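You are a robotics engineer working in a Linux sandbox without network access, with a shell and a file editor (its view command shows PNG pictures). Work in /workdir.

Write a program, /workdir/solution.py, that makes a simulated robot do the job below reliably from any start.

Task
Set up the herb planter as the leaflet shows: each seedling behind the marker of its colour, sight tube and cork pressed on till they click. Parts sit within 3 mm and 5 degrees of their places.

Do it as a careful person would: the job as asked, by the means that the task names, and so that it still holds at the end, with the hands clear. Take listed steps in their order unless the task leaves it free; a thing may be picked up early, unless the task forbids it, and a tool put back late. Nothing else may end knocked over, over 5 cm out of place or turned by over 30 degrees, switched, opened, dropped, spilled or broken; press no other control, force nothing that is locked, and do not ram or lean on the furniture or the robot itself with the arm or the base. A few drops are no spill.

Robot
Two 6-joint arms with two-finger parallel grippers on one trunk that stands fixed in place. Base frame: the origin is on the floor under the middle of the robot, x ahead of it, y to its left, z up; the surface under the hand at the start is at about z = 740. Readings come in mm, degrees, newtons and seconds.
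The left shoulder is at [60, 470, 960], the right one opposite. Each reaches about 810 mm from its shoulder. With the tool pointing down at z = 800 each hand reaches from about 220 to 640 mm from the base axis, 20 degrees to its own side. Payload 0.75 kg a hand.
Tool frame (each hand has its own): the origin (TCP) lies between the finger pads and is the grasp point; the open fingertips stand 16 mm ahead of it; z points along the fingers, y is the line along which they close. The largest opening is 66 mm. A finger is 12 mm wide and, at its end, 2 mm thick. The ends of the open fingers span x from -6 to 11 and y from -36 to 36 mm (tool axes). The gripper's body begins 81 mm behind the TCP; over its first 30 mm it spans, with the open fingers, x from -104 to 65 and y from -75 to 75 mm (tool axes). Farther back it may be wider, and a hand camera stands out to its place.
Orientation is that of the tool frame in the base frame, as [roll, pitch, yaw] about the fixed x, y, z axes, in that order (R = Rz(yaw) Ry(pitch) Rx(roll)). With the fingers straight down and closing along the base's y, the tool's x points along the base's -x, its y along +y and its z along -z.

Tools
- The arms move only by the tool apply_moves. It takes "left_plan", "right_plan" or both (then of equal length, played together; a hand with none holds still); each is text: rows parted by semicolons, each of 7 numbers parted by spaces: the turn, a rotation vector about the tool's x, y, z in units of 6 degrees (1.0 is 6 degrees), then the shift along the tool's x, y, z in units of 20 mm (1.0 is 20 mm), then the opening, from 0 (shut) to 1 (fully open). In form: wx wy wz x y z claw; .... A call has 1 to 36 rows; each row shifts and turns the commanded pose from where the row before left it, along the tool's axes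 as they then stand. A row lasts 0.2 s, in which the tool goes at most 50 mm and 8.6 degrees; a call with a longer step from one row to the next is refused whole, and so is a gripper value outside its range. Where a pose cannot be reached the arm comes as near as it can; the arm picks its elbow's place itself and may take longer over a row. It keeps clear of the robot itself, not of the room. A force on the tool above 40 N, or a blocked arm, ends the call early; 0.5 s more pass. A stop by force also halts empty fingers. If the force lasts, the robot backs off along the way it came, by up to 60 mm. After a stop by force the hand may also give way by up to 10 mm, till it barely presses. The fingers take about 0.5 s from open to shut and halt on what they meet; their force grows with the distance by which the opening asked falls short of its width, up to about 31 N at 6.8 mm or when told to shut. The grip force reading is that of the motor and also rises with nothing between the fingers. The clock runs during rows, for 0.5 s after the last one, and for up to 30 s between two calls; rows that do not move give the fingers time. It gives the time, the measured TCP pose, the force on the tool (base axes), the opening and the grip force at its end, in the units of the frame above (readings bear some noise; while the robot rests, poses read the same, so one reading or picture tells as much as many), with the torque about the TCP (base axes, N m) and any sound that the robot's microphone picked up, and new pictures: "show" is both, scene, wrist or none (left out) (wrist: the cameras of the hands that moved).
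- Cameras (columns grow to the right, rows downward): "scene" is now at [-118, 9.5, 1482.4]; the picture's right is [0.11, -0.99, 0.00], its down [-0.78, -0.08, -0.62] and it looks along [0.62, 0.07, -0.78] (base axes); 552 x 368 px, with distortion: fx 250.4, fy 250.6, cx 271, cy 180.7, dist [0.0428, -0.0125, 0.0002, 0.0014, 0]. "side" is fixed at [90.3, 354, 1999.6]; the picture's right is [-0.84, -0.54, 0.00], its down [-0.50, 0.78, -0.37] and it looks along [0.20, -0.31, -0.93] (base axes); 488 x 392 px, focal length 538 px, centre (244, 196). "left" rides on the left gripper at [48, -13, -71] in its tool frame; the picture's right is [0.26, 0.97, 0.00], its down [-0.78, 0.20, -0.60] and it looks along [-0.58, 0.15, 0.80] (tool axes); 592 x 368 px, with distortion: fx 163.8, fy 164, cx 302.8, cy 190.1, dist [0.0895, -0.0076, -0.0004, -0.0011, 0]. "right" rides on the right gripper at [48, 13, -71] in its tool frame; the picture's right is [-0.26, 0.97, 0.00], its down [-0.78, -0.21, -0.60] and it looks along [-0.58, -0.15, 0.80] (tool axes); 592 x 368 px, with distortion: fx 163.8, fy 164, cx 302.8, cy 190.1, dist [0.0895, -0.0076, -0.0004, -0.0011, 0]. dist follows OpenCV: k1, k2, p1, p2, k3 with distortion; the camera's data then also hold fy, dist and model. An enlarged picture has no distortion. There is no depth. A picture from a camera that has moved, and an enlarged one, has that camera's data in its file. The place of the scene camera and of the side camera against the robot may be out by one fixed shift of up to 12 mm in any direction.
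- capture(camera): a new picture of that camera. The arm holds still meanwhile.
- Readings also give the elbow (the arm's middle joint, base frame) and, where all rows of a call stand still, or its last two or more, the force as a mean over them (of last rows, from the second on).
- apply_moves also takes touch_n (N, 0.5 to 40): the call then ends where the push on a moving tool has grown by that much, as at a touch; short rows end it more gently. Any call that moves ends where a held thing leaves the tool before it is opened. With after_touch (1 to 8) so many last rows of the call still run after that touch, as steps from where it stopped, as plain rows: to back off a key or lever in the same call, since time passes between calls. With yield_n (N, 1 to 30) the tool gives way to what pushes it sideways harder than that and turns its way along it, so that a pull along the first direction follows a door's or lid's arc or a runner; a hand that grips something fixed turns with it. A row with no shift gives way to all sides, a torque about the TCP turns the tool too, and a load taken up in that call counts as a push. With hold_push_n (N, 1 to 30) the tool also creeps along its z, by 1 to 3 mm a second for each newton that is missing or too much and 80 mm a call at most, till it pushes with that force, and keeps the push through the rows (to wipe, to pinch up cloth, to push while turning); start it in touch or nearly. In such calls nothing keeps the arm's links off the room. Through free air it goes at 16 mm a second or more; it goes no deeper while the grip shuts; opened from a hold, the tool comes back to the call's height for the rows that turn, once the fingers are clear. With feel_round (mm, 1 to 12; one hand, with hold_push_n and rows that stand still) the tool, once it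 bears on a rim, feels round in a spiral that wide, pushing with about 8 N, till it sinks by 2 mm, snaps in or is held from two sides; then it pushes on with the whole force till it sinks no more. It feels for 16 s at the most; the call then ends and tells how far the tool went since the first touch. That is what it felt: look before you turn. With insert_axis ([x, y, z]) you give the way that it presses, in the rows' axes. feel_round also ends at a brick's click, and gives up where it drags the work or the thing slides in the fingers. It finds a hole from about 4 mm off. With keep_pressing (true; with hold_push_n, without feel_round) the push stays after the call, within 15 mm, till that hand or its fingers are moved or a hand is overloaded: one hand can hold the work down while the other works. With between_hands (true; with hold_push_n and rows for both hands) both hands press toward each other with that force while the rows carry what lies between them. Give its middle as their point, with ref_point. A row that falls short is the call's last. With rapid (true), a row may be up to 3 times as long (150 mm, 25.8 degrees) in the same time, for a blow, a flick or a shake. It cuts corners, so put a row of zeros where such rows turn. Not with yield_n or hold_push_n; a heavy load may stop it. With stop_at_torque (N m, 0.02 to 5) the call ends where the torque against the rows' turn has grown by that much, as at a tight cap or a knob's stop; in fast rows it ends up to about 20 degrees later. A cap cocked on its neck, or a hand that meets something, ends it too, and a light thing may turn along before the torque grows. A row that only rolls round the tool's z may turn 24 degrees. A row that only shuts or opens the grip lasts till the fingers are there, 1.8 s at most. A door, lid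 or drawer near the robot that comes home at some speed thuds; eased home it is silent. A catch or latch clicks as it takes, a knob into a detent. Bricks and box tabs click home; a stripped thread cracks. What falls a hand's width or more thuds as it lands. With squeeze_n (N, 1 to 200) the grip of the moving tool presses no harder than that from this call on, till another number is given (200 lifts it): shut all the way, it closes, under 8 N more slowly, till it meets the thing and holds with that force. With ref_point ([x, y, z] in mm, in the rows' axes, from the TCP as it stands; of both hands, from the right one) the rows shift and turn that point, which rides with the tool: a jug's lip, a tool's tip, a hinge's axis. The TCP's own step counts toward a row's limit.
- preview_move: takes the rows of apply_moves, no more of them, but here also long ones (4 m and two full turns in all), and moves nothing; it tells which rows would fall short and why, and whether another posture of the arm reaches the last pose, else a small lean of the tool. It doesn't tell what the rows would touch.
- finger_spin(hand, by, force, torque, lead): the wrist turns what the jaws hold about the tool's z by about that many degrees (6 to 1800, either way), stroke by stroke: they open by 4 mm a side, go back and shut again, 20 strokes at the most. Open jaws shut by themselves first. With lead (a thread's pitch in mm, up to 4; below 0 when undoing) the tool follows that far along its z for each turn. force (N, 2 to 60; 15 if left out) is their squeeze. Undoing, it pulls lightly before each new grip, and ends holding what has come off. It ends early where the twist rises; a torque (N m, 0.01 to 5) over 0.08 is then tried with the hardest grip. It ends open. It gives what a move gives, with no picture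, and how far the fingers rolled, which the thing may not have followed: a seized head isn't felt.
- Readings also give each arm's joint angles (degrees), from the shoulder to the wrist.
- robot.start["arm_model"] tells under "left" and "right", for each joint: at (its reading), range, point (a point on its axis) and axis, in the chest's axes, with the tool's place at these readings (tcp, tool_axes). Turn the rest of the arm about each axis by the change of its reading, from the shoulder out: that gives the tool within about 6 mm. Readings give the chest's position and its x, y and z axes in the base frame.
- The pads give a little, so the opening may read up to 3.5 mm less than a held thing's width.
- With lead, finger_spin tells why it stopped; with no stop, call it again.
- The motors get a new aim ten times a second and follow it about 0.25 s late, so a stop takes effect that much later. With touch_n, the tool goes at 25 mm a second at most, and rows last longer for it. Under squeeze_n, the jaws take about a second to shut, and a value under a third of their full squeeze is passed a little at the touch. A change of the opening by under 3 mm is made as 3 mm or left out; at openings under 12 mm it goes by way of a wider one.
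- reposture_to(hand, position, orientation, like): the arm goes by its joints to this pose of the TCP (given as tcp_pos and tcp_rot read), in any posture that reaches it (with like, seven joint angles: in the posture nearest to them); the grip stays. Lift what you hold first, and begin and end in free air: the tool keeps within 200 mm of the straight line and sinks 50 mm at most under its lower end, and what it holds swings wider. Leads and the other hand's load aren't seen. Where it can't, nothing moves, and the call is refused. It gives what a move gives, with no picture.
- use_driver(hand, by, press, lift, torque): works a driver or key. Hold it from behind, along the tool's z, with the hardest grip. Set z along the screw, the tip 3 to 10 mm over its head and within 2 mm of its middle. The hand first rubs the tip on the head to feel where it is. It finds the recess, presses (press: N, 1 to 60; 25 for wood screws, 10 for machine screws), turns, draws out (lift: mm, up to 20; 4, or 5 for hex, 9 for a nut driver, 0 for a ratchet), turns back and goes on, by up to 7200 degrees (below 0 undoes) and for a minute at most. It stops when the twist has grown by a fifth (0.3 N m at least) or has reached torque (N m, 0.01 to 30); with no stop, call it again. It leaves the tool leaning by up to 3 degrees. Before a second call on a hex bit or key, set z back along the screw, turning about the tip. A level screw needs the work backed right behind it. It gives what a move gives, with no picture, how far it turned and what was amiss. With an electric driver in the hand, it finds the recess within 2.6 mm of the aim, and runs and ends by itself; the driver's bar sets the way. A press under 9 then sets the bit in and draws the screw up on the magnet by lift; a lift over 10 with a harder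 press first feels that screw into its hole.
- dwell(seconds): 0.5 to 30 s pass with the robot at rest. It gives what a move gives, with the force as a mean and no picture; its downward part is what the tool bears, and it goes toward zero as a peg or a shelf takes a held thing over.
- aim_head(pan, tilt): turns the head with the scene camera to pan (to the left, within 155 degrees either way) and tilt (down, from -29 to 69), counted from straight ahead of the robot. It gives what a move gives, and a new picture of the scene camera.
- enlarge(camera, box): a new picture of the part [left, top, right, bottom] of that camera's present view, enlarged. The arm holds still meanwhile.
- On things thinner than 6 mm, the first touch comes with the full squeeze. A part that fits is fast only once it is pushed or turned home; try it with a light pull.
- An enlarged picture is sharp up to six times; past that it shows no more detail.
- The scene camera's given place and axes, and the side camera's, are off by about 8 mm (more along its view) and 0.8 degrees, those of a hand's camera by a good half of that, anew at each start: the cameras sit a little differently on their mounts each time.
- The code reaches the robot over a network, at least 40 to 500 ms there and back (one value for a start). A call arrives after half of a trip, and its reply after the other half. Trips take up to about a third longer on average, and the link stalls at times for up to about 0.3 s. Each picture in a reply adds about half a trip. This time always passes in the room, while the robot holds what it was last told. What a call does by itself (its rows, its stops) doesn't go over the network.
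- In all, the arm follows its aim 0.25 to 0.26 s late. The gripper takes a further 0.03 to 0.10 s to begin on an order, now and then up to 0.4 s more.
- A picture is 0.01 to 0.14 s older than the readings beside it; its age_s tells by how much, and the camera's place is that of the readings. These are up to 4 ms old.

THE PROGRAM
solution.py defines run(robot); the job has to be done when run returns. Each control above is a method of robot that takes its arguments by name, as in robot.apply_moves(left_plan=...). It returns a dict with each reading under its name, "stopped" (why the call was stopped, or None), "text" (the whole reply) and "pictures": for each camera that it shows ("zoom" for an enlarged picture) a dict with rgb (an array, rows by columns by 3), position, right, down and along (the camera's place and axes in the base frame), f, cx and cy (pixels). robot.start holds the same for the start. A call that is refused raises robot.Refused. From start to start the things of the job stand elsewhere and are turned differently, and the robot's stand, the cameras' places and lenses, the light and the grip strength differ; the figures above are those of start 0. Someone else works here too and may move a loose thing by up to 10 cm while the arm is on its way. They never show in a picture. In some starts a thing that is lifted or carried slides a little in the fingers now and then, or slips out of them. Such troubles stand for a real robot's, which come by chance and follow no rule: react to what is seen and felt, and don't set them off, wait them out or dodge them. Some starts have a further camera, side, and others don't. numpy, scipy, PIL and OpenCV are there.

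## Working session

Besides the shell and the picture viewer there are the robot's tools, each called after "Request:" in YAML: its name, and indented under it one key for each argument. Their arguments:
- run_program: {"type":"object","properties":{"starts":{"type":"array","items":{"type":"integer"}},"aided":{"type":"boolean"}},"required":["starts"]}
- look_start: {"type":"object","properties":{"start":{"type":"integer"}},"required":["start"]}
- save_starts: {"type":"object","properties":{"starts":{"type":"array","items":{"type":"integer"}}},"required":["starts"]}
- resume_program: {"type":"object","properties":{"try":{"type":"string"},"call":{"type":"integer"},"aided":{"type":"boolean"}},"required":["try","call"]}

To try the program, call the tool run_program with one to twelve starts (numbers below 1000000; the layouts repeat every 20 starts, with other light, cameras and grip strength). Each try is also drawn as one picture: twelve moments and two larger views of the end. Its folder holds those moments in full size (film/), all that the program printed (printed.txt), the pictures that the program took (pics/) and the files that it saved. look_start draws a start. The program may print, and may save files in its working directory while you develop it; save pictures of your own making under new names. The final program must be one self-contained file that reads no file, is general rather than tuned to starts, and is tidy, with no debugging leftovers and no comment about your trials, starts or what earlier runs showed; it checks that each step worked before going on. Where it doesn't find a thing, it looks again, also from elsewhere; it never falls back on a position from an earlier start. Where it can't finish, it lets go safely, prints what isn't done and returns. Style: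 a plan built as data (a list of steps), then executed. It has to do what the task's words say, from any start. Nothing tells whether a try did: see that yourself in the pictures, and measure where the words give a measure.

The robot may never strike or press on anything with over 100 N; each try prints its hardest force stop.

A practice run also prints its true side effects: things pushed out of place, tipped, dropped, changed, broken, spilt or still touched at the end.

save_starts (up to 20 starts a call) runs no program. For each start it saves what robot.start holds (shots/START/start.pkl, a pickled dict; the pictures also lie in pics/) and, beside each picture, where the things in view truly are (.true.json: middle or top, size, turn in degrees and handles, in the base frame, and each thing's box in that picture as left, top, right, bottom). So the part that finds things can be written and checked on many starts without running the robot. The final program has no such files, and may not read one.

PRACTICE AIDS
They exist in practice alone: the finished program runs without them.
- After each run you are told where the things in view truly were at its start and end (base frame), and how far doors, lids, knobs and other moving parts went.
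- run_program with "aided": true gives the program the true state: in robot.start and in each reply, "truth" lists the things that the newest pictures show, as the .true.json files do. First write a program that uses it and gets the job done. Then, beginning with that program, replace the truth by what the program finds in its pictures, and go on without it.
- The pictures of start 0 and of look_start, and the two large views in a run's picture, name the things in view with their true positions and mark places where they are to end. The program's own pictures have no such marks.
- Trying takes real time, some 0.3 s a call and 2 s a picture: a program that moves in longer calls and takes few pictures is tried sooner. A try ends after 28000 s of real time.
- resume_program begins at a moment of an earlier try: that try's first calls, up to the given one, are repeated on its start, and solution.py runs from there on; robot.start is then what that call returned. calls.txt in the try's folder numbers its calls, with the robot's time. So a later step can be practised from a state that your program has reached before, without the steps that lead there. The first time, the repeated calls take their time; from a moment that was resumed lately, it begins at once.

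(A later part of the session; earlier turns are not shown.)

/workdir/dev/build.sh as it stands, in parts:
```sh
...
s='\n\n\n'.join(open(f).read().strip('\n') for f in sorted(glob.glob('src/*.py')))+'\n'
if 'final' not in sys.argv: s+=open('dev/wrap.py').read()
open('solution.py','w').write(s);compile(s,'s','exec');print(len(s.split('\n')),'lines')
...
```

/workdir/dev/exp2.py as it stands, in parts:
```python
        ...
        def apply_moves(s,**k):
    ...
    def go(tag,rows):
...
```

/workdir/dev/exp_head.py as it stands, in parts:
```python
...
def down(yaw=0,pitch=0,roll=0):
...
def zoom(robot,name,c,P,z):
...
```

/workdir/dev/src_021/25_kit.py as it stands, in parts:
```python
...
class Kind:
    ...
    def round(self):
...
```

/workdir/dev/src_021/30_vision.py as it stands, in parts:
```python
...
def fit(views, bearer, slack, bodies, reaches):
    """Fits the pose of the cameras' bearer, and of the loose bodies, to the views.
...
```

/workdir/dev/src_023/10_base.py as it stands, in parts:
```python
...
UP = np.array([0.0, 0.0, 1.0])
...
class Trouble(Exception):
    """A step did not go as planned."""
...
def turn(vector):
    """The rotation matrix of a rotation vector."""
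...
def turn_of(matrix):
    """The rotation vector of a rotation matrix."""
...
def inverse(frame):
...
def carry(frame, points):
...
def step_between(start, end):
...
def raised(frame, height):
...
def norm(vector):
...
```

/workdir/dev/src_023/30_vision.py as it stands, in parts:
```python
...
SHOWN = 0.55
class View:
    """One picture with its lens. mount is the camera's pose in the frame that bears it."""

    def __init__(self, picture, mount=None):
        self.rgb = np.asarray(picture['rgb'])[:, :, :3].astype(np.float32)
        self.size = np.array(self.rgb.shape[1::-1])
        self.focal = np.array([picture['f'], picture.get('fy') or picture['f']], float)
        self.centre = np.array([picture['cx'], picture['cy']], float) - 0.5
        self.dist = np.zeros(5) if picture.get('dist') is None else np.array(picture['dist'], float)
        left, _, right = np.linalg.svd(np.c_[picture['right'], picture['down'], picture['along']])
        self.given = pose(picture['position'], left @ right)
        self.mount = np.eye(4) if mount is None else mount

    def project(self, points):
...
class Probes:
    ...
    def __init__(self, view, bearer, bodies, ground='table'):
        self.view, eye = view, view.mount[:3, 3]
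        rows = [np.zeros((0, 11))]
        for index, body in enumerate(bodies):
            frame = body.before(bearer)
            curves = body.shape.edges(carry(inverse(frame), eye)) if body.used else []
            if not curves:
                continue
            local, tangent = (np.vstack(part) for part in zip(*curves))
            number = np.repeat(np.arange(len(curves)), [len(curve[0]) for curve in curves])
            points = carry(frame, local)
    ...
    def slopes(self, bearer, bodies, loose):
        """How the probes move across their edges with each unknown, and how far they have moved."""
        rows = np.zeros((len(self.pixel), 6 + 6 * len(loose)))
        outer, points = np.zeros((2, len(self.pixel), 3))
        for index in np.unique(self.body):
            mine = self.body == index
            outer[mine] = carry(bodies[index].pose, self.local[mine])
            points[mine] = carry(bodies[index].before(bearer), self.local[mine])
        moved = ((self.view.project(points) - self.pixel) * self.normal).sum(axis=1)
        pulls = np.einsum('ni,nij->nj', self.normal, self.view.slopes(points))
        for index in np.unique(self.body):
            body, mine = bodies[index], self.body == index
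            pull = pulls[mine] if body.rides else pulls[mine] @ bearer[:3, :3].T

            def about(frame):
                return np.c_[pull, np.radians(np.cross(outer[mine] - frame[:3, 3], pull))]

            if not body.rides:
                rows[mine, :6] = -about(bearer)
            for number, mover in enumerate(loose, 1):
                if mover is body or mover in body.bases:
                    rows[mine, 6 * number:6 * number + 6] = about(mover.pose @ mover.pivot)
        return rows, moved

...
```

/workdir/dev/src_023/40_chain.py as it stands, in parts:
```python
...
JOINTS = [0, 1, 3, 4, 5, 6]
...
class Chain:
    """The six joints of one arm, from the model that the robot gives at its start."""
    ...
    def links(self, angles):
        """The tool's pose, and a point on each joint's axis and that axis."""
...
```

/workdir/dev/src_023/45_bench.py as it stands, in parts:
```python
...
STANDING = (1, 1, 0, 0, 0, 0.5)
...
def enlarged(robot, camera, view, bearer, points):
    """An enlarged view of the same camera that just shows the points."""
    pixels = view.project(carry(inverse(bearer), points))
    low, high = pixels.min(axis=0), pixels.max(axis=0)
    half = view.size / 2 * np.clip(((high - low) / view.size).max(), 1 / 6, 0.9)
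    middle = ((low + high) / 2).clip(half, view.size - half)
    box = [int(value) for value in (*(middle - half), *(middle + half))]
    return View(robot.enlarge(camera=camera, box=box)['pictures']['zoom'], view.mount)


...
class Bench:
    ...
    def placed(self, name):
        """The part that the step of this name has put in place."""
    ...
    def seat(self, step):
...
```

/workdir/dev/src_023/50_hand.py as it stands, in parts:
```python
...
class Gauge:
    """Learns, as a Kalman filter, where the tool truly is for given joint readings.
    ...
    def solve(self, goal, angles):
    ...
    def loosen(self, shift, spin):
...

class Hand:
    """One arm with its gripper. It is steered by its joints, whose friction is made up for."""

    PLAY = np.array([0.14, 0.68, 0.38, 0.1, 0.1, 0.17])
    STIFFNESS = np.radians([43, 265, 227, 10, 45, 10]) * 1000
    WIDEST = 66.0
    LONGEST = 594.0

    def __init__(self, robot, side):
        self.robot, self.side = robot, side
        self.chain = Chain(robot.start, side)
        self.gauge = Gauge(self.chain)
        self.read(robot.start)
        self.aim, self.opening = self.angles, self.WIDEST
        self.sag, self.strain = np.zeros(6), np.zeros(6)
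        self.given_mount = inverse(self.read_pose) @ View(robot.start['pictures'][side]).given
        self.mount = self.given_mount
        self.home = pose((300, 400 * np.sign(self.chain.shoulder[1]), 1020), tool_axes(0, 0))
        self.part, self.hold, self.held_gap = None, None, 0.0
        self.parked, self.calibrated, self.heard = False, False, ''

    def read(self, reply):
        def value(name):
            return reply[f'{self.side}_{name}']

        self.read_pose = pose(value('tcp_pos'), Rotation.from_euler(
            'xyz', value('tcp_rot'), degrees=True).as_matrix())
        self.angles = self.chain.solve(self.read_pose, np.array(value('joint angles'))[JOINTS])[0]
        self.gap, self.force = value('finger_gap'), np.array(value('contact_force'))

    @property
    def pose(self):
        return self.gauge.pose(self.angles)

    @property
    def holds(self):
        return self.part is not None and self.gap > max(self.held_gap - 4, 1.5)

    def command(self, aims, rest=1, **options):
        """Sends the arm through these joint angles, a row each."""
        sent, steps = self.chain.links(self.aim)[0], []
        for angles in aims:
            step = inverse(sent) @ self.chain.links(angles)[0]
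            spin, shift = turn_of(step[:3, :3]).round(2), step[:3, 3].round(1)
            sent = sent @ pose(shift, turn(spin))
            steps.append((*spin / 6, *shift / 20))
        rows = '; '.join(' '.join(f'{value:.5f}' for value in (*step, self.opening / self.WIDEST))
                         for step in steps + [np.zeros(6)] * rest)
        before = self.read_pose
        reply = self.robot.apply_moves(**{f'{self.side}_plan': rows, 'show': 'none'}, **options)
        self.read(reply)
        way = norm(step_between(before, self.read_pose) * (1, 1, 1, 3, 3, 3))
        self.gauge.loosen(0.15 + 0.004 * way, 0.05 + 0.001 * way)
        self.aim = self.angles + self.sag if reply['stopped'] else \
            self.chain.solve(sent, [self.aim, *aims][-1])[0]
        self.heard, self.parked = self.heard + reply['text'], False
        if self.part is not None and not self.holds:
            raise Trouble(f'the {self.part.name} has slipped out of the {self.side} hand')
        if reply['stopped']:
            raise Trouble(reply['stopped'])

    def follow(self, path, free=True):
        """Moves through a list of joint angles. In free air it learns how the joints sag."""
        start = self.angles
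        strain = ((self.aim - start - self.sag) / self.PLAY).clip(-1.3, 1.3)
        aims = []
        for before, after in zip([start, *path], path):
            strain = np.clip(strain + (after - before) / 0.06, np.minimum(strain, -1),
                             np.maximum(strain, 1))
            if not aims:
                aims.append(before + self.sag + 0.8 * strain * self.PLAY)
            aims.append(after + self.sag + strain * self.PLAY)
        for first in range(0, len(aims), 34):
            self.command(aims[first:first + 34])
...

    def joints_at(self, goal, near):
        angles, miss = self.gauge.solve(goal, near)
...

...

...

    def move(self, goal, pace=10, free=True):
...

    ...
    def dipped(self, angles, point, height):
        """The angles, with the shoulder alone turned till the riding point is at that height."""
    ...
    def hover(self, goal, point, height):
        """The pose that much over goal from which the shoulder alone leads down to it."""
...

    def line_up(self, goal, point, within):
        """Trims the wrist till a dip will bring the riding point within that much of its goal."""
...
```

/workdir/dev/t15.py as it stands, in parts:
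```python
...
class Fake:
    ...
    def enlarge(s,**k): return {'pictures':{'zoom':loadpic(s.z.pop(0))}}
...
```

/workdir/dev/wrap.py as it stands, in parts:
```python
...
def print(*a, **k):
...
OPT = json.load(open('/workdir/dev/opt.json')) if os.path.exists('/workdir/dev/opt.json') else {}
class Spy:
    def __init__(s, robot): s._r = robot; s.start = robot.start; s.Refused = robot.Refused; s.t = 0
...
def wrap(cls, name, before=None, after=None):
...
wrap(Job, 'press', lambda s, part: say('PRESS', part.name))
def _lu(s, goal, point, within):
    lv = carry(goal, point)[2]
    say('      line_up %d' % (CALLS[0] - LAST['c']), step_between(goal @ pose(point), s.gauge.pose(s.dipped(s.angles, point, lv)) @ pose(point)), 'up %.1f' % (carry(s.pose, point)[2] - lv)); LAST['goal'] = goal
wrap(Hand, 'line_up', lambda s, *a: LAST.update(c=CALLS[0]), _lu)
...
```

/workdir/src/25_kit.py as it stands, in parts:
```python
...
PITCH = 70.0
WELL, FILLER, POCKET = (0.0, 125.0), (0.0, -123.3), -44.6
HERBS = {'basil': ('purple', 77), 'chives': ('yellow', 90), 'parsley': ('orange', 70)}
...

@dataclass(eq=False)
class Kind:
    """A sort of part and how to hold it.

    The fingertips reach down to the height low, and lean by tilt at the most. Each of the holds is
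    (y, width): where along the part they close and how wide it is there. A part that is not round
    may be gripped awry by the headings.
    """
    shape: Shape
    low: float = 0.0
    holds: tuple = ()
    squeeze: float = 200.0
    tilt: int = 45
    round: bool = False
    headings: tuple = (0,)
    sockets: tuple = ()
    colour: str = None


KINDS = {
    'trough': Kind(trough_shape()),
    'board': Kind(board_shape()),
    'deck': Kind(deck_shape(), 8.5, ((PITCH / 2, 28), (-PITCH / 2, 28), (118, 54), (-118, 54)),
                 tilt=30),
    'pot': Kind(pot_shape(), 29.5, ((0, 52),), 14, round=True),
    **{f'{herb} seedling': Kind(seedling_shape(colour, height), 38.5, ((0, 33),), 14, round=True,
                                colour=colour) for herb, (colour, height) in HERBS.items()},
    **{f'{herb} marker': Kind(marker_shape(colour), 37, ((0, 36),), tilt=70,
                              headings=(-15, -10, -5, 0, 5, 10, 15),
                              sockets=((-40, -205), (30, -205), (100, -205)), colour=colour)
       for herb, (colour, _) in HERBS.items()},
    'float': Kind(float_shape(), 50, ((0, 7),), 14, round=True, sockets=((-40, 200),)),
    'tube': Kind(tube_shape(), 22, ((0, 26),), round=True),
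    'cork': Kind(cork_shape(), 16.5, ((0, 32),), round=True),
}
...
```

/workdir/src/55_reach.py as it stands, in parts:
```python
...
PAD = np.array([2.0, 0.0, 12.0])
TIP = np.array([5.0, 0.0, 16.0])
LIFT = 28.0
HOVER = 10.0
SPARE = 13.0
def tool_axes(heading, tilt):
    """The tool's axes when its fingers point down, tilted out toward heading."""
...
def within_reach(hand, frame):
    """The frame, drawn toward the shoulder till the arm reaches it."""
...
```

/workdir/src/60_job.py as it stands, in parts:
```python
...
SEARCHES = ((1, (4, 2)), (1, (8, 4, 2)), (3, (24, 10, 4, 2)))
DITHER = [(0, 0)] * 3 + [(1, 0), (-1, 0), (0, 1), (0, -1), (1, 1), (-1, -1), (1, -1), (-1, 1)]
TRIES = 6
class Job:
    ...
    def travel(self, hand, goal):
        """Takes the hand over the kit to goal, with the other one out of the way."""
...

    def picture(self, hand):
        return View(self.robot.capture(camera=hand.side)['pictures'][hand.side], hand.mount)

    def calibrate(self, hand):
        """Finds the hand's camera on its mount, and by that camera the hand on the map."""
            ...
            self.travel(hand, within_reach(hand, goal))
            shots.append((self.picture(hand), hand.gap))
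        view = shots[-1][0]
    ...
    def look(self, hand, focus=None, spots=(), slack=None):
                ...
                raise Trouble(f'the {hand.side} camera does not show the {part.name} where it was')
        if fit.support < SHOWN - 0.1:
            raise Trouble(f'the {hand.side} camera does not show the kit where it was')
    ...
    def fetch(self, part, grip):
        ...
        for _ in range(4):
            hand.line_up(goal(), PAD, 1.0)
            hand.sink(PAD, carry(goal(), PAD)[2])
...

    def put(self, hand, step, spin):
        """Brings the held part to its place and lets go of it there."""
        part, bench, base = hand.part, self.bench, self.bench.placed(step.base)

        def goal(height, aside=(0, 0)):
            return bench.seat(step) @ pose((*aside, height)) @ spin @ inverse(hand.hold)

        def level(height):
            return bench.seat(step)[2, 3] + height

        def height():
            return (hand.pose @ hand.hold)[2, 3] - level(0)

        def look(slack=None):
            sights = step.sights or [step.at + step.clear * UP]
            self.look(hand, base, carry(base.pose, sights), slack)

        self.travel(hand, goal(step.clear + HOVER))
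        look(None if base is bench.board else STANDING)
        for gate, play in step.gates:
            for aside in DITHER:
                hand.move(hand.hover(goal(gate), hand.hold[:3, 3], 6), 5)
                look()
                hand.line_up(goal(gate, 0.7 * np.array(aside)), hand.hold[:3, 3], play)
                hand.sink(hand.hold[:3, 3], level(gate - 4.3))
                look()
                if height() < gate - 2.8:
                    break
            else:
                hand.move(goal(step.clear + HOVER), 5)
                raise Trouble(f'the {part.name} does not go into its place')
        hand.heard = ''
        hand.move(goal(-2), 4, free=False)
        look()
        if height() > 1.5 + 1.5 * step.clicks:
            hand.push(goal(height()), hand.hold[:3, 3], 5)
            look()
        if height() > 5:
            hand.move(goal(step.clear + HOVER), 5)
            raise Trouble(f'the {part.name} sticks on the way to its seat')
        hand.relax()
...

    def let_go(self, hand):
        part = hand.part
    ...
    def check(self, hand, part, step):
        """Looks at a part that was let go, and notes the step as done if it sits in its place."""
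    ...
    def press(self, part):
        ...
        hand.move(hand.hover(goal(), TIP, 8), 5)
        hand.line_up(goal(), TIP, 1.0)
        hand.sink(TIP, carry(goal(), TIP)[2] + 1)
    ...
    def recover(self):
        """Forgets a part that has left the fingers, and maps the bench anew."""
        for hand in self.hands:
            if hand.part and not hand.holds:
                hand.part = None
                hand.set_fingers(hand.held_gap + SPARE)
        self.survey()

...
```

```bash
cd /workdir; cp -r src dev/src_026; python3 - <<'E'
import re
def sub(f,a,b,n=1):
    s=open(f).read(); assert s.count(a)>=1,(f,a); assert n==0 or s.count(a)==n,(f,a,s.count(a)); open(f,'w').write(s.replace(a,b))
V='src/30_vision.py'
sub(V,'''    """One picture with its lens. mount is the camera's pose in the frame that bears it."""
''','''    """One picture with its lens. mount is the camera's pose in the frame that bears it.

    drift is how that frame has moved since the first of the pictures that are fitted together.
    """
''')
sub(V,"        self.mount = np.eye(4) if mount is None else mount\n","        self.mount, self.drift = np.eye(4) if mount is None else mount, np.eye(4)\n")
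sub(V,"        self.view, eye = view, view.mount[:3, 3]\n","        self.view, eye, bearer = view, view.mount[:3, 3], bearer @ view.drift\n")
sub(V,"        rows = np.zeros((len(self.pixel), 6 + 6 * len(loose)))\n","        rows, bearer = np.zeros((len(self.pixel), 6 + 6 * len(loose))), bearer @ self.view.drift\n")
B='src/45_bench.py'
sub(B,"    return View(robot.enlarge(camera=camera, box=box)['pictures']['zoom'], view.mount)\n",
"""    zoom = View(robot.enlarge(camera=camera, box=box)['pictures']['zoom'], view.mount)
    zoom.drift = view.mount @ inverse(view.given) @ zoom.given @ inverse(view.mount)
    return zoom
""")
H='src/50_hand.py'
s=open(H).read()
i=s.index('class Hand:')
s=s[:i]+'''class Hand:
    """One arm with its gripper. It is steered by its joints, whose friction is made up for.

    A joint rests at its aim less its sag, give or take its play; strain tells to which side.
    """

    PLAY = np.array([0.14, 0.7, 0.38, 0.1, 0.1, 0.17])
    STIFFNESS = np.radians([43, 265, 227, 10, 45, 10]) * 1000
    SHOULDER = np.eye(6)[1]
    TREMOR = 0.27
    WIDEST = 66.0
    LONGEST = 594.0

    def __init__(self, robot, side):
        self.robot, self.side = robot, side
        self.chain = Chain(robot.start, side)
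        self.gauge = Gauge(self.chain)
        self.read(robot.start)
        self.aim, self.opening = self.angles, self.WIDEST
        self.sag, self.strain, self.sag_doubt = np.zeros(6), np.zeros(6), 1.0
        self.given_mount = inverse(self.read_pose) @ View(robot.start['pictures'][side]).given
        self.mount = self.given_mount
        self.home = pose((300, 400 * np.sign(self.chain.shoulder[1]), 1020), tool_axes(0, 0))
        self.part, self.hold, self.held_gap = None, None, 0.0
        self.parked, self.calibrated, self.heard = False, False, ''

    def read(self, reply):
        def value(name):
            return reply[f'{self.side}_{name}']

        self.read_pose = pose(value('tcp_pos'), Rotation.from_euler(
            'xyz', value('tcp_rot'), degrees=True).as_matrix())
        self.angles = self.chain.solve(self.read_pose, np.array(value('joint angles'))[JOINTS])[0]
        self.gap = value('finger_gap')

    def picture(self):
        """A view from the hand's camera. The arm creeps, so its joints are read from that too."""
        view = View(self.robot.capture(camera=self.side)['pictures'][self.side], self.mount)
        self.read_pose = view.given @ inverse(self.given_mount)
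        self.angles = self.chain.solve(self.read_pose, self.angles)[0]
        return view

    @property
    def pose(self):
        return self.gauge.pose(self.angles)

    @property
    def holds(self):
        return self.part is not None and self.gap > max(self.held_gap - 4, 1.5)

    @staticmethod
    def shaken(angles):
        """How far each joint is shaken free of its friction: the wrist and a straight elbow are."""
        return np.array([0, 0, np.clip((80 - angles[2]) / 35, 0, 1), 1, 1, 1])

    def play(self, angles):
        return self.PLAY * (1 - self.shaken(angles))

    @property
    def mean_angles(self):
        """Where the joints come to rest on average, at the present aim."""
        return self.angles + self.shaken(self.angles) * (self.aim - self.sag - self.angles)

    def command(self, aims, rest=1, **options):
        """Sends the arm through these joint angles, a row each."""
        sent, steps = self.chain.links(self.aim)[0], []
        for angles in aims:
            step = inverse(sent) @ self.chain.links(angles)[0]
            spin, shift = turn_of(step[:3, :3]).round(2), step[:3, 3].round(1)
            sent = sent @ pose(shift, turn(spin))
            steps.append((*spin / 6, *shift / 20))
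        rows = '; '.join(' '.join(f'{value:.5f}' for value in (*step, self.opening / self.WIDEST))
                         for step in steps + [np.zeros(6)] * rest)
        before = self.read_pose
        reply = self.robot.apply_moves(**{f'{self.side}_plan': rows, 'show': 'none'}, **options)
        self.read(reply)
        way = norm(step_between(before, self.read_pose) * (1, 1, 1, 3, 3, 3))
        self.gauge.loosen(0.15 + 0.004 * way, 0.05 + 0.001 * way)
        self.sag_doubt += 0.001 + (0.0015 * way) ** 2
        self.aim = self.angles + self.sag if reply['stopped'] else \\
            self.chain.solve(sent, [self.aim, *aims][-1])[0]
        self.heard, self.parked = self.heard + reply['text'], False
        if self.part is not None and not self.holds:
            raise Trouble(f'the {self.part.name} has slipped out of the {self.side} hand')
        if reply['stopped']:
            raise Trouble(reply['stopped'])

    def learn_sag(self, start):
        """Learns the joints' sag from their lag, after a move through free air from start."""
        lag, play, shaken = self.aim - self.angles, self.play(self.angles), self.shaken(self.angles)
        gain = self.sag_doubt / (self.sag_doubt + self.TREMOR ** 2)
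        slid = (np.abs(self.angles - start) > 0.15) & (np.abs(self.strain) >= 1)
        rate, room = shaken * gain + (1 - shaken) * 0.5 * slid, 1.3 * play + shaken
        self.sag = np.clip(self.sag + rate * (lag - self.strain * play - self.sag),
                           lag - room, lag + room)
        self.sag_doubt *= 1 - gain

    def follow(self, path, free=True):
        """Moves through a list of joint angles. free tells that it touches nothing at the end."""
        start, aims = self.angles, []
        strain = ((self.aim - start - self.sag) / self.PLAY).clip(-1.3, 1.3)
        for before, after in zip([start, *path], path):
            strain = np.clip(strain + (after - before) / 0.06, np.minimum(strain, -1),
                             np.maximum(strain, 1))
            if not aims:
                aims.append(before + self.sag + 0.8 * strain * self.play(before))
            aims.append(after + self.sag + strain * self.play(after))
        for first in range(0, len(aims), 34):
            self.command(aims[first:first + 34])
        self.strain = strain.clip(-1, 1)
        if free:
            self.learn_sag(start)

'''+s[s.index('    def joints_at(self'):s.index('    def line_up(self')]+'''    def line_up(self, goal, point):
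        """Trims the wrist so that the shoulder alone will lower the riding point to its goal."""
        level, weight = carry(goal, point)[2], 1 / np.array([0.2, 0.2, 0.1, 1, 1, 0.2])
        wrist, trims = np.array([0, 0, 0, 1, 1, 1]), 0
        for _ in range(8):
            start, angles = self.angles, self.dipped(self.mean_angles, point, level)
            miss = step_between(self.gauge.pose(angles) @ pose(point), goal @ pose(point))
            slopes = self.slopes(angles, point) * (wrist + self.SHOULDER)
            change = np.linalg.lstsq(slopes * weight[:, None], miss * weight, 1e-6)[0]
            if norm((miss - slopes @ change)[3:5]) > 1.2 or carry(self.pose, point)[2] < level + 1.5:
                self.move(self.hover(goal, point, 7))
            elif trims > 0 and max(norm(miss[:2]), 2 * abs(miss[5])) < 0.3:
                return
            else:
                eased = self.strain * (1 - self.SHOULDER)
                self.command([self.aim + change * wrist - eased * self.play(start)])
                self.strain, trims = self.strain - eased, trims + 1
                self.learn_sag(start)

    def sink(self, point, height):
        """Lowers the riding point by the shoulder, bit by bit. Tells whether it got that far down."""
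        def above():
            return carry(self.pose, point)[2] - height

        angles, aim, target = self.mean_angles, self.aim.copy(), above()
        for stride in (8, 3, 3, 3, 3, 3, 3):
            target -= min(stride, above() + 0.5)
            aim[1] = self.dipped(angles, point, height + target)[1] + self.sag[1] + self.PLAY[1]
            self.ease(aim, self.SHOULDER)
            if above() < 0.8 or above() - target > 5:
                break
        return above() < 0.8

    def push(self, goal, point, force):
        """Bears down with the riding point at its goal, by that force as the joints' give tells."""
        angles = self.joints_at(goal, self.angles)
        give = np.degrees(self.slopes(angles, point)[2]) * -force / self.STIFFNESS
        strain = np.tanh(give / 0.3)
        self.ease(angles + self.sag + give + strain * self.play(angles), strain, 2)

    def relax(self):
        """Takes the strain off the joints, so that the hand stays put when it lets go."""
        self.ease(self.angles + self.sag, np.zeros(6))

    def ease(self, aim, strain, rest=1):
        self.strain = strain
        self.command([self.aim + share * (aim - self.aim) for share in (0.4, 0.7, 1)], rest)

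    def set_fingers(self, opening, **options):
        self.opening, self.sag_doubt = min(opening, self.WIDEST), self.sag_doubt + 0.1
        self.command([], 3, **options)
'''
open(H,'w').write(s)
K='src/25_kit.py'
s=open(K).read()
s=s[:s.index('@dataclass(eq=False)\nclass Step')]+'''@dataclass(eq=False)
class Step:
    """One step of the leaflet: a part of this kind goes to the place at, in the frame of base.

    clear is the height over that seat at which the part is free of the base. Each of the gates is
    (height, depth, slant): there the part meets an opening, and it is in once it has sunk by that
    depth. A long part is slanted, so that its end (that far from its middle) goes in first. sights
    are points of the base to look at, where the part hides its place.
    """
    name: str
    kind: str
    base: str
    at: tuple
    clear: float
    gates: tuple = ()
    end: float = 0.0
    sights: tuple = ()
    clicks: bool = False


ROW = (('basil', PITCH), ('chives', 0.0), ('parsley', -PITCH))
PLAN = [
    Step('float', 'float', 'trough', (*WELL, 7), 44, ((24, 6, 0),)),
    Step('deck', 'deck', 'trough', (0, 0, 44), 30, ((29, 6, 0), (7, 4.5, 2)), end=145,
         sights=((-40, PITCH, 50), (-40, -PITCH, 50))),
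    Step('sight tube', 'tube', 'deck', (*WELL, 16.5), 14, ((6.5, 4, 0),), clicks=True),
    Step('cork', 'cork', 'deck', (*FILLER, 4), 11, ((11, 5, 0),), clicks=True),
    *[Step(f'{herb} pot', 'pot', 'deck', (0, y, -10.5), 26, ((25.5, 6, 0),)) for herb, y in ROW],
    *[Step(f'{herb} seedling', f'{herb} seedling', f'{herb} pot', (0, 0, 4), 34, ((34, 6, 0),))
      for herb, _ in sorted(ROW, key=lambda entry: HERBS[entry[0]][1])],
    *[Step(f'{herb} marker', f'{herb} marker', 'trough', (POCKET, y, 28), 18, ((18, 8, 0),))
      for herb, y in ROW],
]
'''
open(K,'w').write(s)
J='src/60_job.py'
sub(J,'''    def picture(self, hand):
        return View(self.robot.capture(camera=hand.side)['pictures'][hand.side], hand.mount)

''','')
sub(J,'self.picture(hand)','hand.picture()',2)
sub(J,"hand.line_up(goal(), PAD, 1.0)","hand.line_up(goal(), PAD)")
sub(J,"hand.line_up(goal(), TIP, 1.0)","hand.line_up(goal(), TIP)")
sub(J,"if fit.support < SHOWN - 0.1:","if fit.support < SHOWN + 0.05:")
s=open(J).read()
i,j=s.index('    def put(self'),s.index('    def let_go(self')
s=s[:i]+'''    def put(self, hand, step, spin):
        """Brings the held part to its place, taps it into each opening, and lets go of it there."""
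        part, bench, base = hand.part, self.bench, self.bench.placed(step.base)
        side = np.sign(step.end * inverse(hand.hold)[1, 3])
        end = pose((0, side * step.end, 0))

        def goal(height, aside=(0, 0), slant=0):
            return bench.seat(step) @ end @ pose((*aside, height), turn([-side * slant, 0, 0])) \\
                @ inverse(end) @ spin @ inverse(hand.hold)

        def tip():
            return (hand.hold @ end)[:3, 3]

        def heights():
            ends = carry(hand.pose @ hand.hold, [end[:3, 3], -end[:3, 3]])
            return ends[:, 2] - bench.seat(step)[2, 3]

        def look(slack=None):
            sights = step.sights or [step.at + step.clear * UP]
            self.look(hand, base, carry(base.pose, sights), slack)

        def enters(height, depth, slant, aside):
            aside = np.subtract(aside, (0, side * slant / 2))
            hand.move(hand.hover(goal(height, aside, slant), tip(), 6), 5)
            look()
            hand.line_up(goal(height, aside, slant), tip())
            if hand.sink(tip(), bench.seat(step)[2, 3] + height - depth):
                look()
            return heights()[0] < height - depth + 1.5

        def seats(shove):
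            hand.heard, aside = '', (0, side * shove)
            if step.end:
                hand.move(goal(3, aside, step.gates[-1][2]), 4, free=False)
            hand.move(goal(-2, aside), 4, free=False)
            look()
            if heights().max() > 1.5 + 1.5 * step.clicks:
                hand.push(goal(heights().mean()), hand.hold[:3, 3], 5)
                look()
            return heights().max() < 3.5 + 1.5 * step.clicks

        self.travel(hand, goal(step.clear + HOVER))
        look(None if base is bench.board else STANDING)
        if not (all(any(enters(*gate, aside) for aside in DITHER) for gate in step.gates)
                and any(seats(shove) for shove in (3, 6, 0))):
            raise Trouble(f'the {part.name} does not go into its place')
        hand.relax()
        self.let_go(hand)
        self.check(hand, part, step)

'''+s[j:]
open(J,'w').write(s)
sub(J,"DITHER = [(0, 0)] * 3 + [(1, 0), (-1, 0), (0, 1), (0, -1), (1, 1), (-1, -1), (1, -1), (-1, 1)]",
"DITHER = 0.7 * np.array([(0, 0), (0, 0), (0, 0), (1, 0), (-1, 0), (0, 0), (1, 1), (-1, -1), (1, -1),\n                         (-1, 1), (2, 0), (-2, 0)])")
sub(J,'''        """Forgets a part that has left the fingers, and maps the bench anew."""
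        for hand in self.hands:
            if hand.part and not hand.holds:
                hand.part = None
                hand.set_fingers(hand.held_gap + SPARE)
''','''        """Forgets a part that has left the fingers, draws the hands up and maps the bench anew."""
        for hand in self.hands:
            if hand.part and not hand.holds:
                hand.part = None
                hand.set_fingers(hand.held_gap + SPARE)
            if hand.calibrated and not hand.parked:
                hand.move(within_reach(hand, raised(hand.pose, LIFT + HOVER)), 5)
''')
W='dev/wrap.py'
sub(W,"def _lu(s, goal, point, within):","def _lu(s, goal, point):")
sub(W,"s.dipped(s.angles, point, lv)","s.dipped(s.mean_angles, point, lv)")
sub(W,"class Spy:","_rd = Hand.read\ndef _r2(s, reply): _rd(s, reply); s.force = np.array(reply[s.side + '_contact_force'])\nHand.read = _r2\nclass Spy:")
E
echo '{}' > dev/opt.json; dev/build.sh; cd dev; cat pecks.py | head -3; python3 -c "
from lib import *
print(len(PLAN))"
```

```text
1942 lines
import glob,re,sys
from collections import defaultdict
T=defaultdict(list)
13
```

Request:
run_program:
  starts: [106,108,110,114]
  aided: true

```text
start 106: the program ran to its end; ended at 1457 s after 770 calls; force stops 0; side effects: none; picture: runs/027_start106/film.png
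truly, at the start (base frame, mm): level float middle [490.0, 245.0, 785.0], turned -90.0 degrees; bamboo deck middle [494.0, 45.0, 763.0], turned -90.0 degrees; slotted plant pot middle [405.0, 240.0, 771.0], turned -90.0 degrees; basil seedling middle [405.0, -73.0, 790.0], turned -90.0 degrees; basil marker middle [630.0, -160.0, 779.0], turned -90.0 degrees; slotted plant pot middle [405.0, 157.0, 771.0], turned -90.0 degrees; chives seedling middle [405.0, -143.0, 797.0], turned -90.0 degrees; chives marker middle [490.0, -160.0, 779.0], turned -90.0 degrees; slotted plant pot middle [405.0, 74.0, 771.0], turned -90.0 degrees; parsley seedling middle [405.0, -3.0, 787.0], turned -90.0 degrees; parsley marker middle [560.0, -160.0, 779.0], turned -90.0 degrees; clear sight tube middle [635.0, 245.0, 774.0], turned -90.0 degrees; cork stopper middle [565.0, 247.0, 765.0], turned -90.0 degrees; potting board middle [530.0, 45.0, 754.0], turned -90.0 degrees; blue planter trough middle [603.0, 45.0, 777.0], turned -90.0 degrees; knurled gland nut middle [433.0, -275.0, 747.0], turned -90.0 degrees
truly, at the end (base frame, mm): level float middle [607.0, 169.0, 792.0], turned -87.0 degrees; bamboo deck middle [605.0, 46.0, 807.0], turned -90.0 degrees; slotted plant pot middle [606.0, 116.0, 805.0], turned -63.0 degrees; basil seedling middle [606.0, 117.0, 828.0], turned -96.0 degrees; basil marker middle [560.0, -24.0, 807.0], turned -91.0 degrees; slotted plant pot middle [606.0, 46.0, 805.0], turned -23.0 degrees; chives seedling middle [606.0, 45.0, 835.0], turned -46.0 degrees; chives marker middle [490.0, -160.0, 779.0], turned -90.0 degrees; slotted plant pot middle [605.0, -25.0, 805.0], turned -47.0 degrees; parsley seedling middle [605.0, -26.0, 825.0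], turned -46.0 degrees; parsley marker middle [560.0, -160.0, 779.0], turned -90.0 degrees; clear sight tube middle [606.0, 169.0, 835.0], turned -94.0 degrees; cork stopper middle [605.0, -77.0, 813.0], turned -159.0 degrees; green index cap middle [412.0, -452.0, 747.0], turned -90.0 degrees; red index cap middle [412.0, -512.0, 747.0], turned -90.0 degrees; knurled gland nut middle [433.0, -275.0, 747.0], turned -90.0 degrees

start 108: the program ran to its end; ended at 272 s after 159 calls; force stops 0; side effects: none; picture: runs/027_start108/film.png
truly, at the start (base frame, mm): level float middle [440.0, 145.0, 785.0], turned -90.0 degrees; bamboo deck middle [444.0, -55.0, 763.0], turned -90.0 degrees; slotted plant pot middle [355.0, 140.0, 771.0], turned -90.0 degrees; basil seedling middle [355.0, -173.0, 790.0], turned -90.0 degrees; basil marker middle [580.0, -260.0, 779.0], turned -90.0 degrees; slotted plant pot middle [355.0, 57.0, 771.0], turned -90.0 degrees; chives seedling middle [355.0, -243.0, 797.0], turned -90.0 degrees; chives marker middle [440.0, -260.0, 779.0], turned -90.0 degrees; slotted plant pot middle [355.0, -26.0, 771.0], turned -90.0 degrees; parsley seedling middle [355.0, -103.0, 787.0], turned -90.0 degrees; parsley marker middle [510.0, -260.0, 779.0], turned -90.0 degrees; clear sight tube middle [585.0, 145.0, 774.0], turned -90.0 degrees; cork stopper middle [515.0, 147.0, 765.0], turned -90.0 degrees; knurled gland nut middle [383.0, -375.0, 747.0], turned -90.0 degrees; potting board middle [480.0, -55.0, 754.0], turned -90.0 degrees; knurled gland nut middle [452.0, -375.0, 747.0], turned -90.0 degrees
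truly, at the end (base frame, mm): level float middle [560.0, 67.0, 792.0], turned -80.0 degrees; bamboo deck middle [559.0, -56.0, 807.0], turned -90.0 degrees; slotted plant pot middle [355.0, 140.0, 771.0], turned -90.0 degrees; basil seedling middle [355.0, -173.0, 790.0], turned -90.0 degrees; basil marker middle [580.0, -260.0, 779.0], turned -90.0 degrees; slotted plant pot middle [355.0, 57.0, 771.0], turned -90.0 degrees; chives seedling middle [355.0, -243.0, 797.0], turned -90.0 degrees; chives marker middle [440.0, -260.0, 779.0], turned -90.0 degrees; slotted plant pot middle [355.0, -26.0, 771.0], turned -90.0 degrees; parsley seedling middle [355.0, -103.0, 787.0], turned -90.0 degrees; parsley marker middle [510.0, -260.0, 779.0], turned -90.0 degrees; clear sight tube middle [585.0, 145.0, 774.0], turned -90.0 degrees; cork stopper middle [515.0, 147.0, 765.0], turned -90.0 degrees; knurled gland nut middle [383.0, -375.0, 747.0], turned -90.0 degrees; knurled gland nut middle [452.0, -375.0, 747.0], turned -90.0 degrees; green index cap middle [362.0, -552.0, 747.0], turned -90.0 degrees

start 110: the program ran to its end; ended at 1552 s after 998 calls; force stops 0; side effects: none; picture: runs/027_start110/film.png
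truly, at the start (base frame, mm): level float middle [440.0, 245.0, 785.0], turned -90.0 degrees; bamboo deck middle [444.0, 45.0, 763.0], turned -90.0 degrees; slotted plant pot middle [355.0, 240.0, 771.0], turned -90.0 degrees; basil seedling middle [355.0, -73.0, 790.0], turned -90.0 degrees; basil marker middle [580.0, -160.0, 779.0], turned -90.0 degrees; slotted plant pot middle [355.0, 157.0, 771.0], turned -90.0 degrees; chives seedling middle [355.0, -143.0, 797.0], turned -90.0 degrees; chives marker middle [440.0, -160.0, 779.0], turned -90.0 degrees; slotted plant pot middle [355.0, 74.0, 771.0], turned -90.0 degrees; parsley seedling middle [355.0, -3.0, 787.0], turned -90.0 degrees; parsley marker middle [510.0, -160.0, 779.0], turned -90.0 degrees; clear sight tube middle [585.0, 245.0, 774.0], turned -90.0 degrees; cork stopper middle [515.0, 247.0, 765.0], turned -90.0 degrees; potting board middle [480.0, 45.0, 754.0], turned -90.0 degrees; knurled gland nut middle [383.0, -275.0, 747.0], turned -90.0 degrees; blue planter trough middle [553.0, 45.0, 777.0], turned -90.0 degrees
truly, at the end (base frame, mm): level float middle [560.0, 168.0, 792.0], turned -91.0 degrees; bamboo deck middle [560.0, 44.0, 807.0], turned -90.0 degrees; slotted plant pot middle [561.0, 115.0, 805.0], turned -148.0 degrees; basil seedling middle [561.0, 115.0, 828.0], turned -82.0 degrees; basil marker middle [515.0, 115.0, 807.0], turned -91.0 degrees; slotted plant pot middle [560.0, 44.0, 805.0], turned -29.0 degrees; chives seedling middle [559.0, 44.0, 835.0], turned -46.0 degrees; chives marker middle [515.0, 45.0, 807.0], turned -90.0 degrees; slotted plant pot middle [560.0, -25.0, 805.0], turned -43.0 degrees; parsley seedling middle [559.0, -24.0, 825.0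], turned -66.0 degrees; parsley marker middle [515.0, -25.0, 807.0], turned -90.0 degrees; clear sight tube middle [560.0, 167.0, 835.0], turned -100.0 degrees; cork stopper middle [560.0, -79.0, 813.0], turned -168.0 degrees; green index cap middle [362.0, -452.0, 747.0], turned -90.0 degrees; red index cap middle [362.0, -512.0, 747.0], turned -90.0 degrees; knurled gland nut middle [383.0, -275.0, 747.0], turned -90.0 degrees

start 114: the program ran to its end; ended at 1119 s after 742 calls; force stops 0; side effects: none; picture: runs/027_start114/film.png
truly, at the start (base frame, mm): level float middle [390.0, 95.0, 785.0], turned -90.0 degrees; bamboo deck middle [394.0, -105.0, 763.0], turned -90.0 degrees; slotted plant pot middle [305.0, 90.0, 771.0], turned -90.0 degrees; basil seedling middle [305.0, -223.0, 790.0], turned -90.0 degrees; basil marker middle [530.0, -310.0, 779.0], turned -90.0 degrees; slotted plant pot middle [305.0, 7.0, 771.0], turned -90.0 degrees; chives seedling middle [305.0, -293.0, 797.0], turned -90.0 degrees; chives marker middle [390.0, -310.0, 779.0], turned -90.0 degrees; slotted plant pot middle [305.0, -76.0, 771.0], turned -90.0 degrees; parsley seedling middle [305.0, -153.0, 787.0], turned -90.0 degrees; parsley marker middle [460.0, -310.0, 779.0], turned -90.0 degrees; clear sight tube middle [535.0, 95.0, 774.0], turned -90.0 degrees; cork stopper middle [465.0, 97.0, 765.0], turned -90.0 degrees; potting board middle [430.0, -105.0, 754.0], turned -90.0 degrees; blue planter trough middle [503.0, -105.0, 777.0], turned -90.0 degrees; knurled gland nut middle [333.0, -425.0, 747.0], turned -90.0 degrees
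truly, at the end (base frame, mm): level float middle [510.0, 19.0, 792.0], turned -103.0 degrees; bamboo deck middle [510.0, -103.0, 807.0], turned -90.0 degrees; slotted plant pot middle [511.0, -32.0, 805.0], turned -110.0 degrees; basil seedling middle [511.0, -32.0, 828.0], turned -35.0 degrees; basil marker middle [466.0, -33.0, 807.0], turned -90.0 degrees; slotted plant pot middle [511.0, -102.0, 805.0], turned -70.0 degrees; chives seedling middle [511.0, -102.0, 835.0], turned -105.0 degrees; chives marker middle [466.0, -104.0, 807.0], turned -90.0 degrees; slotted plant pot middle [511.0, -172.0, 805.0], turned -109.0 degrees; parsley seedling middle [511.0, -172.0, 825.0], turned -105.0 degrees; parsley marker middle [466.0, -173.0, 807.0], turned -90.0 degrees; clear sight tube middle [510.0, 20.0, 835.0], turned -100.0 degrees; cork stopper middle [510.0, -226.0, 813.0], turned -19.0 degrees; knurled gland nut middle [333.0, -425.0, 747.0], turned -90.0 degrees; knurled gland nut middle [402.0, -425.0, 747.0], turned -90.0 degrees; knurled gland nut middle [471.0, -425.0, 747.0], turned -90.0 degrees
```

```bash
cd /workdir; dev/tr '027*'; cd dev; python3 pecks.py '027*'; python3 t40.py '027*' 30
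```

```text
== 027_start106
#7 survey missing [] 
sight tube: the tube does not go into its place
#241 survey missing ['tube'] 
 TILTED clear sight tube [288.0, 402.0, 1008.0] -66.0 23
 #749 ['stopped in row 5 (left hand): the held thing left the tool; the commanded pose is now the measured one']
basil marker: the basil marker has slipped out of the left hand
#755 survey missing ['basil marker'] float 0.00
basil marker: no basil marker is in sight
Not done: ['basil marker', 'chives marker', 'parsley marker']
#770 END real 1540s cpu 334s
== 027_start108
#7 survey missing [] 
 #138 ['stopped in row 4 (left hand): the held thing left the tool; the commanded pose is now the measured one']
deck: the deck has slipped out of the left hand
#144 survey missing [] float 0.00
deck: no hand can bring the deck to its place
Not done: ['deck', 'sight tube', 'cork', 'basil pot', 'chives pot', 'parsley pot', 'parsley seedling', 'basil seedling', 'chives seedling', 'basil marker', 'chives marker
#159 END real 375s cpu 134s
== 027_start110
#7 survey missing [] 
 #140 ['stopped in row 5 (left hand): the held thing left the tool; the commanded pose is now the measured one']
deck: the deck has slipped out of the left hand
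chives marker: the chives marker does not go into its place
#896 survey missing ['chives marker'] float 0.00
 TILTED chives marker [266.0, 404.0, 998.0] -89.0 43
#998 survey missing [] float 0.00
Not done: []
#998 END real 1782s cpu 407s
== 027_start114
#7 survey missing [] 
float: the float does not go into its place
#118 survey missing ['float'] 
 TILTED level float [282.0, -389.0, 995.0] -149.0 28
 TILTED level float [280.0, -390.0, 995.0] -145.0 29
#742 survey missing [] float 0.00
Not done: []
#742 END real 1326s cpu 312s
float . . 110:11 114:12 114:12 .
deck5 106:4 108:9
tube 106:12 . . .
stop . . 106:4 . 110:6
cork . 110:8 .
pot 106:9 . . 110:3 . . . . .
seedling . 106:3 . 110:3 . . . . .
marker . . 110:12 . 110:6 114:4 114:2 .
deck3 . 110:9 114:4
fit 486 [0.79 0.81 0.83 0.9  0.92 0.96 0.98]
tiers 486 [1. 1. 1. 1. 1. 2. 3.]
float 68 [0.86 0.87 0.88 0.98 0.99 0.99 1.  ]
?pot 8 [25.   25.84 29.2  46.   55.   90.3  98.  ]
trough 160 [0.8  0.81 0.83 0.92 0.94 0.97 0.98]
deck 61 [0.75 0.77 0.8  0.86 0.89 0.93 0.94]
tube 37 [0.79 0.82 0.88 0.94 0.96 0.99 1.  ]
cork 37 [0.78 0.79 0.81 0.83 0.88 0.92 0.95]
board 4 [0.82 0.82 0.82 0.82 0.85 0.92 0.93]
pot 84 [0.76 0.77 0.8  0.87 0.9  0.94 0.97]
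seedling 89 [0.81 0.88 0.91 0.96 0.98 1.   1.  ]
marker 104 [0.9  0.91 0.93 0.96 0.98 1.   1.  ]
?deck 1 [34. 34. 34. 34. 34. 34. 34.]
?seedling 1 [37. 37. 37. 37. 37. 37. 37.]
?marker 1 [29. 29. 29. 29. 29. 29. 29.]
?cork 1 [31. 31. 31. 31. 31. 31. 31.]
0
```

```bash
cd /workdir; dev/lg 027_start114 30 75 | grep -v fit | head -24; echo; dev/lg 027_start108 56 140 | grep -v fit; echo; dev/lg 027_start110 112 146 | grep -v fit
```

```text
#30 shut 6.7
#33 PUT float gap 6.7 h46 t29
#36 off [3.2 -0.9 57 -0.6 0.6 0.1] gap 6.7 F [-3.4 -4.1 -0.2]
#39 off [-0.3 2.4 35.5 0.5 -0.7 -0.6] gap 6.7 F [-0.4 -1.4 0.8]
#41 line_up 2 [-0.1 0.2 0 -0.2 -0.9 -0.1] up 9.1
#45 sink 4 [0.2 -0.7 -1.3 -0.2 -0.9 -0.2] F [-4 -4.6 3.2]
#48 off [0.3 -0.2 28.4 0.2 -0.6 0.4] gap 6.7 F [0.1 1.3 -0.6]
#50 line_up 2 [0 -0.2 0 0.3 -0.3 0] up 5.5
#52 sink 2 [0.8 0.6 0.6 0.6 -0.5 -0.2] F [-1.8 -2.2 4.3]
#55 off [-0.4 -0.3 26.2 0.4 -0.5 0.1] gap 6.7 F [-5.2 -5.3 0.3]
#56 line_up 1 [-0.3 0 0 0.3 -0.4 0] up 2.4
#58 sink 2 [0.3 0.1 -1.1 0.3 -0.4 0] F [-6.2 -7.3 4.9]
#61 off [-0.3 -1.1 24.9 -0.3 0.1 0.2] gap 6.7 F [-4.9 -5.1 -0.2]
#63 line_up 2 [0.2 0 0 0.1 0.1 0] up 5.3
#65 sink 2 [0.6 1.2 0.8 0.3 -0.1 0.3] F [-4.5 -3.8 1.8]
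#68 off [1.3 0.9 30.9 0.2 0.1 0.1] gap 6.7 F [7.5 7.3 -1.4]
#69 line_up 1 [0.1 0 0 0 0.6 0] up 7.5
#72 sink 3 [0.2 -0.3 -0.3 -0.1 0.6 0.1] F [-4.1 -4.2 3.5]
#75 off [2 1.8 29.8 0.5 -0.5 0.1] gap 6.7 F [7.2 7.9 -1.6]

#64 line_up 3 [-0.1 0 0 -0.6 -0.3 -0.1] up 5.9
#65 sink 1 [-0.1 -0.9 0.8 -0.7 -0.3 -0.3] F [-1.5 3.5 1.2]
#66 shut 53.8
#69 PUT deck gap 53.8 h-1 t30
#73 off [4.3 3.7 33 1.8 1.4 0.8] gap 53.8 F [-1.3 1 0.2]
#77 off [-0.2 -0.8 32.1 -0.1 -1 -0.2] gap 53.8 F [7 -6 -2.7]
#79 line_up 2 [-0.1 0.1 0 0.1 -0.9 0] up 4.4
#80 sink 1 [0.4 -0.5 3.4 -0.3 -1.3 0.1] F [0.3 -0.3 0.1]
#84 off [0.6 0.4 33.7 -0.2 -0.7 0.3] gap 53.8 F [-5.2 5.4 -1.9]
#85 line_up 1 [0.2 0.1 0 0.1 -0.4 0] up 4.8
#88 sink 3 [-0.3 1.1 -5.8 0.4 -0.1 0.1] F [-0.8 1.1 -0.8]
#91 off [-0.8 0.9 23.6 0.2 -0.3 0] gap 53.8 F [-0.8 1.1 -0.8]
#95 off [2 -0.2 18.8 -2.2 -0.4 -0.2] gap 53.8 F [1.1 -1.3 -0.7]
#96 line_up 1 [0.2 0.2 0 -0.5 0.3 0] up 3.4
#97 sink 1 [0.1 -0.9 1.1 -0.7 0.1 -0.3] F [-2.6 1.2 2.1]
#101 off [-1.2 -0.3 16.3 -2.5 0.4 -0.5] gap 53.8 F [0.2 0 -3.6]
#102 line_up 1 [-0.1 -0.2 0 -0.8 0.5 -0.1] up 4.5
#104 sink 2 [0.2 -1 1 -0.7 0.3 -0.6] F [-2.4 3.3 2]
#108 off [-0.8 -1.4 16.1 -2.4 -0.3 -0.3] gap 53.8 F [1.3 -0.2 -3.7]
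#110 line_up 2 [-0.1 -0.2 0 -0.2 -0.3 0] up 6.0
#111 sink 1 [1 -1.4 4.7 -0.7 -0.8 0] F [0.9 -0.4 -0.2]
#115 off [1.4 -1.5 18.6 -2.3 -0.6 0.1] gap 53.8 F [-5.4 5.4 -0.3]
#116 line_up 1 [0.1 -0.1 0 0.2 -0.2 0] up 6.0
#118 sink 2 [0.9 -1 0.7 0.2 -0.5 0.1] F [-2.1 1.4 2.9]
#122 off [1.6 -1.8 14.8 -2.3 -0.4 0] gap 53.8 F [6.3 -6.2 -4.3]
#124 line_up 2 [0.1 -0.2 0 -0.2 0.2 0] up 3.0
#125 sink 1 [0.9 -0.5 2.3 -0.3 0 0.2] F [0.8 -0.5 0.9]
#129 off [-0.8 -1.2 16.1 -2.3 0.1 -0.1] gap 53.8 F [0.7 -1.4 -3.6]
#131 line_up 2 [-0.1 0.1 0 -0.1 0.1 0] up 6.8
#132 sink 1 [1.3 -2.2 7.3 -0.9 -0.4 0] F [0.5 -0.7 0.8]
#136 off [4.2 -1.2 19.8 -1.9 -0.7 0.6] gap 53.8 F [-4.9 5.9 -0.1]
#137 line_up 1 [-0.1 -0.2 0 0.8 0.1 0] up 7.2
 #138 ['stopped in row 4 (left hand): the held thing left the tool; the commanded pose is now the measured one']
#138 sink 1 [3.7 3.7 2.3 0.4 0 0.9] F [-3 3.1 0.1]
deck: the deck has slipped out of the left hand

#112 line_up 1 [-0.1 -0.2 0 0.1 0 0] up 6.8
#116 sink 4 [-2 -1 -6.5 0.3 0.5 -0.1] F [-3.1 0.9 2.4]
#118 off [-0.3 -1 17.1 0.1 0.2 -0.1] gap 6.8 F [-3.1 0.9 2.4]
#121 off [0.6 -1.5 -1 -0.3 -0.8 -0.1] gap 6.8 F [-0.3 0.9 6.5]
#126 off [-0.8 -1.2 0.2 -0.4 -0.4 0] gap 19.8 F [1.5 -1 -2.1]
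#126 FETCH deck [461.2 39.8 752] lean 0 left h-0 t25 t 197.5
#134 line_up 2 [0 -0.1 0 -0.1 0 0] up 7.4
#135 sink 1 [0.4 0.1 -0.3 -0.1 0 -0.1] F [-1.6 0.8 1.3]
#136 shut 28.8
#139 PUT deck gap 28.8 h-0 t24
 #140 ['stopped in row 5 (left hand): the held thing left the tool; the commanded pose is now the measured one']
deck: the deck has slipped out of the left hand
#146 survey missing [] 
#146 FETCH deck [461.5 43 752] lean 0 left h-0 t25 t 231.4
```

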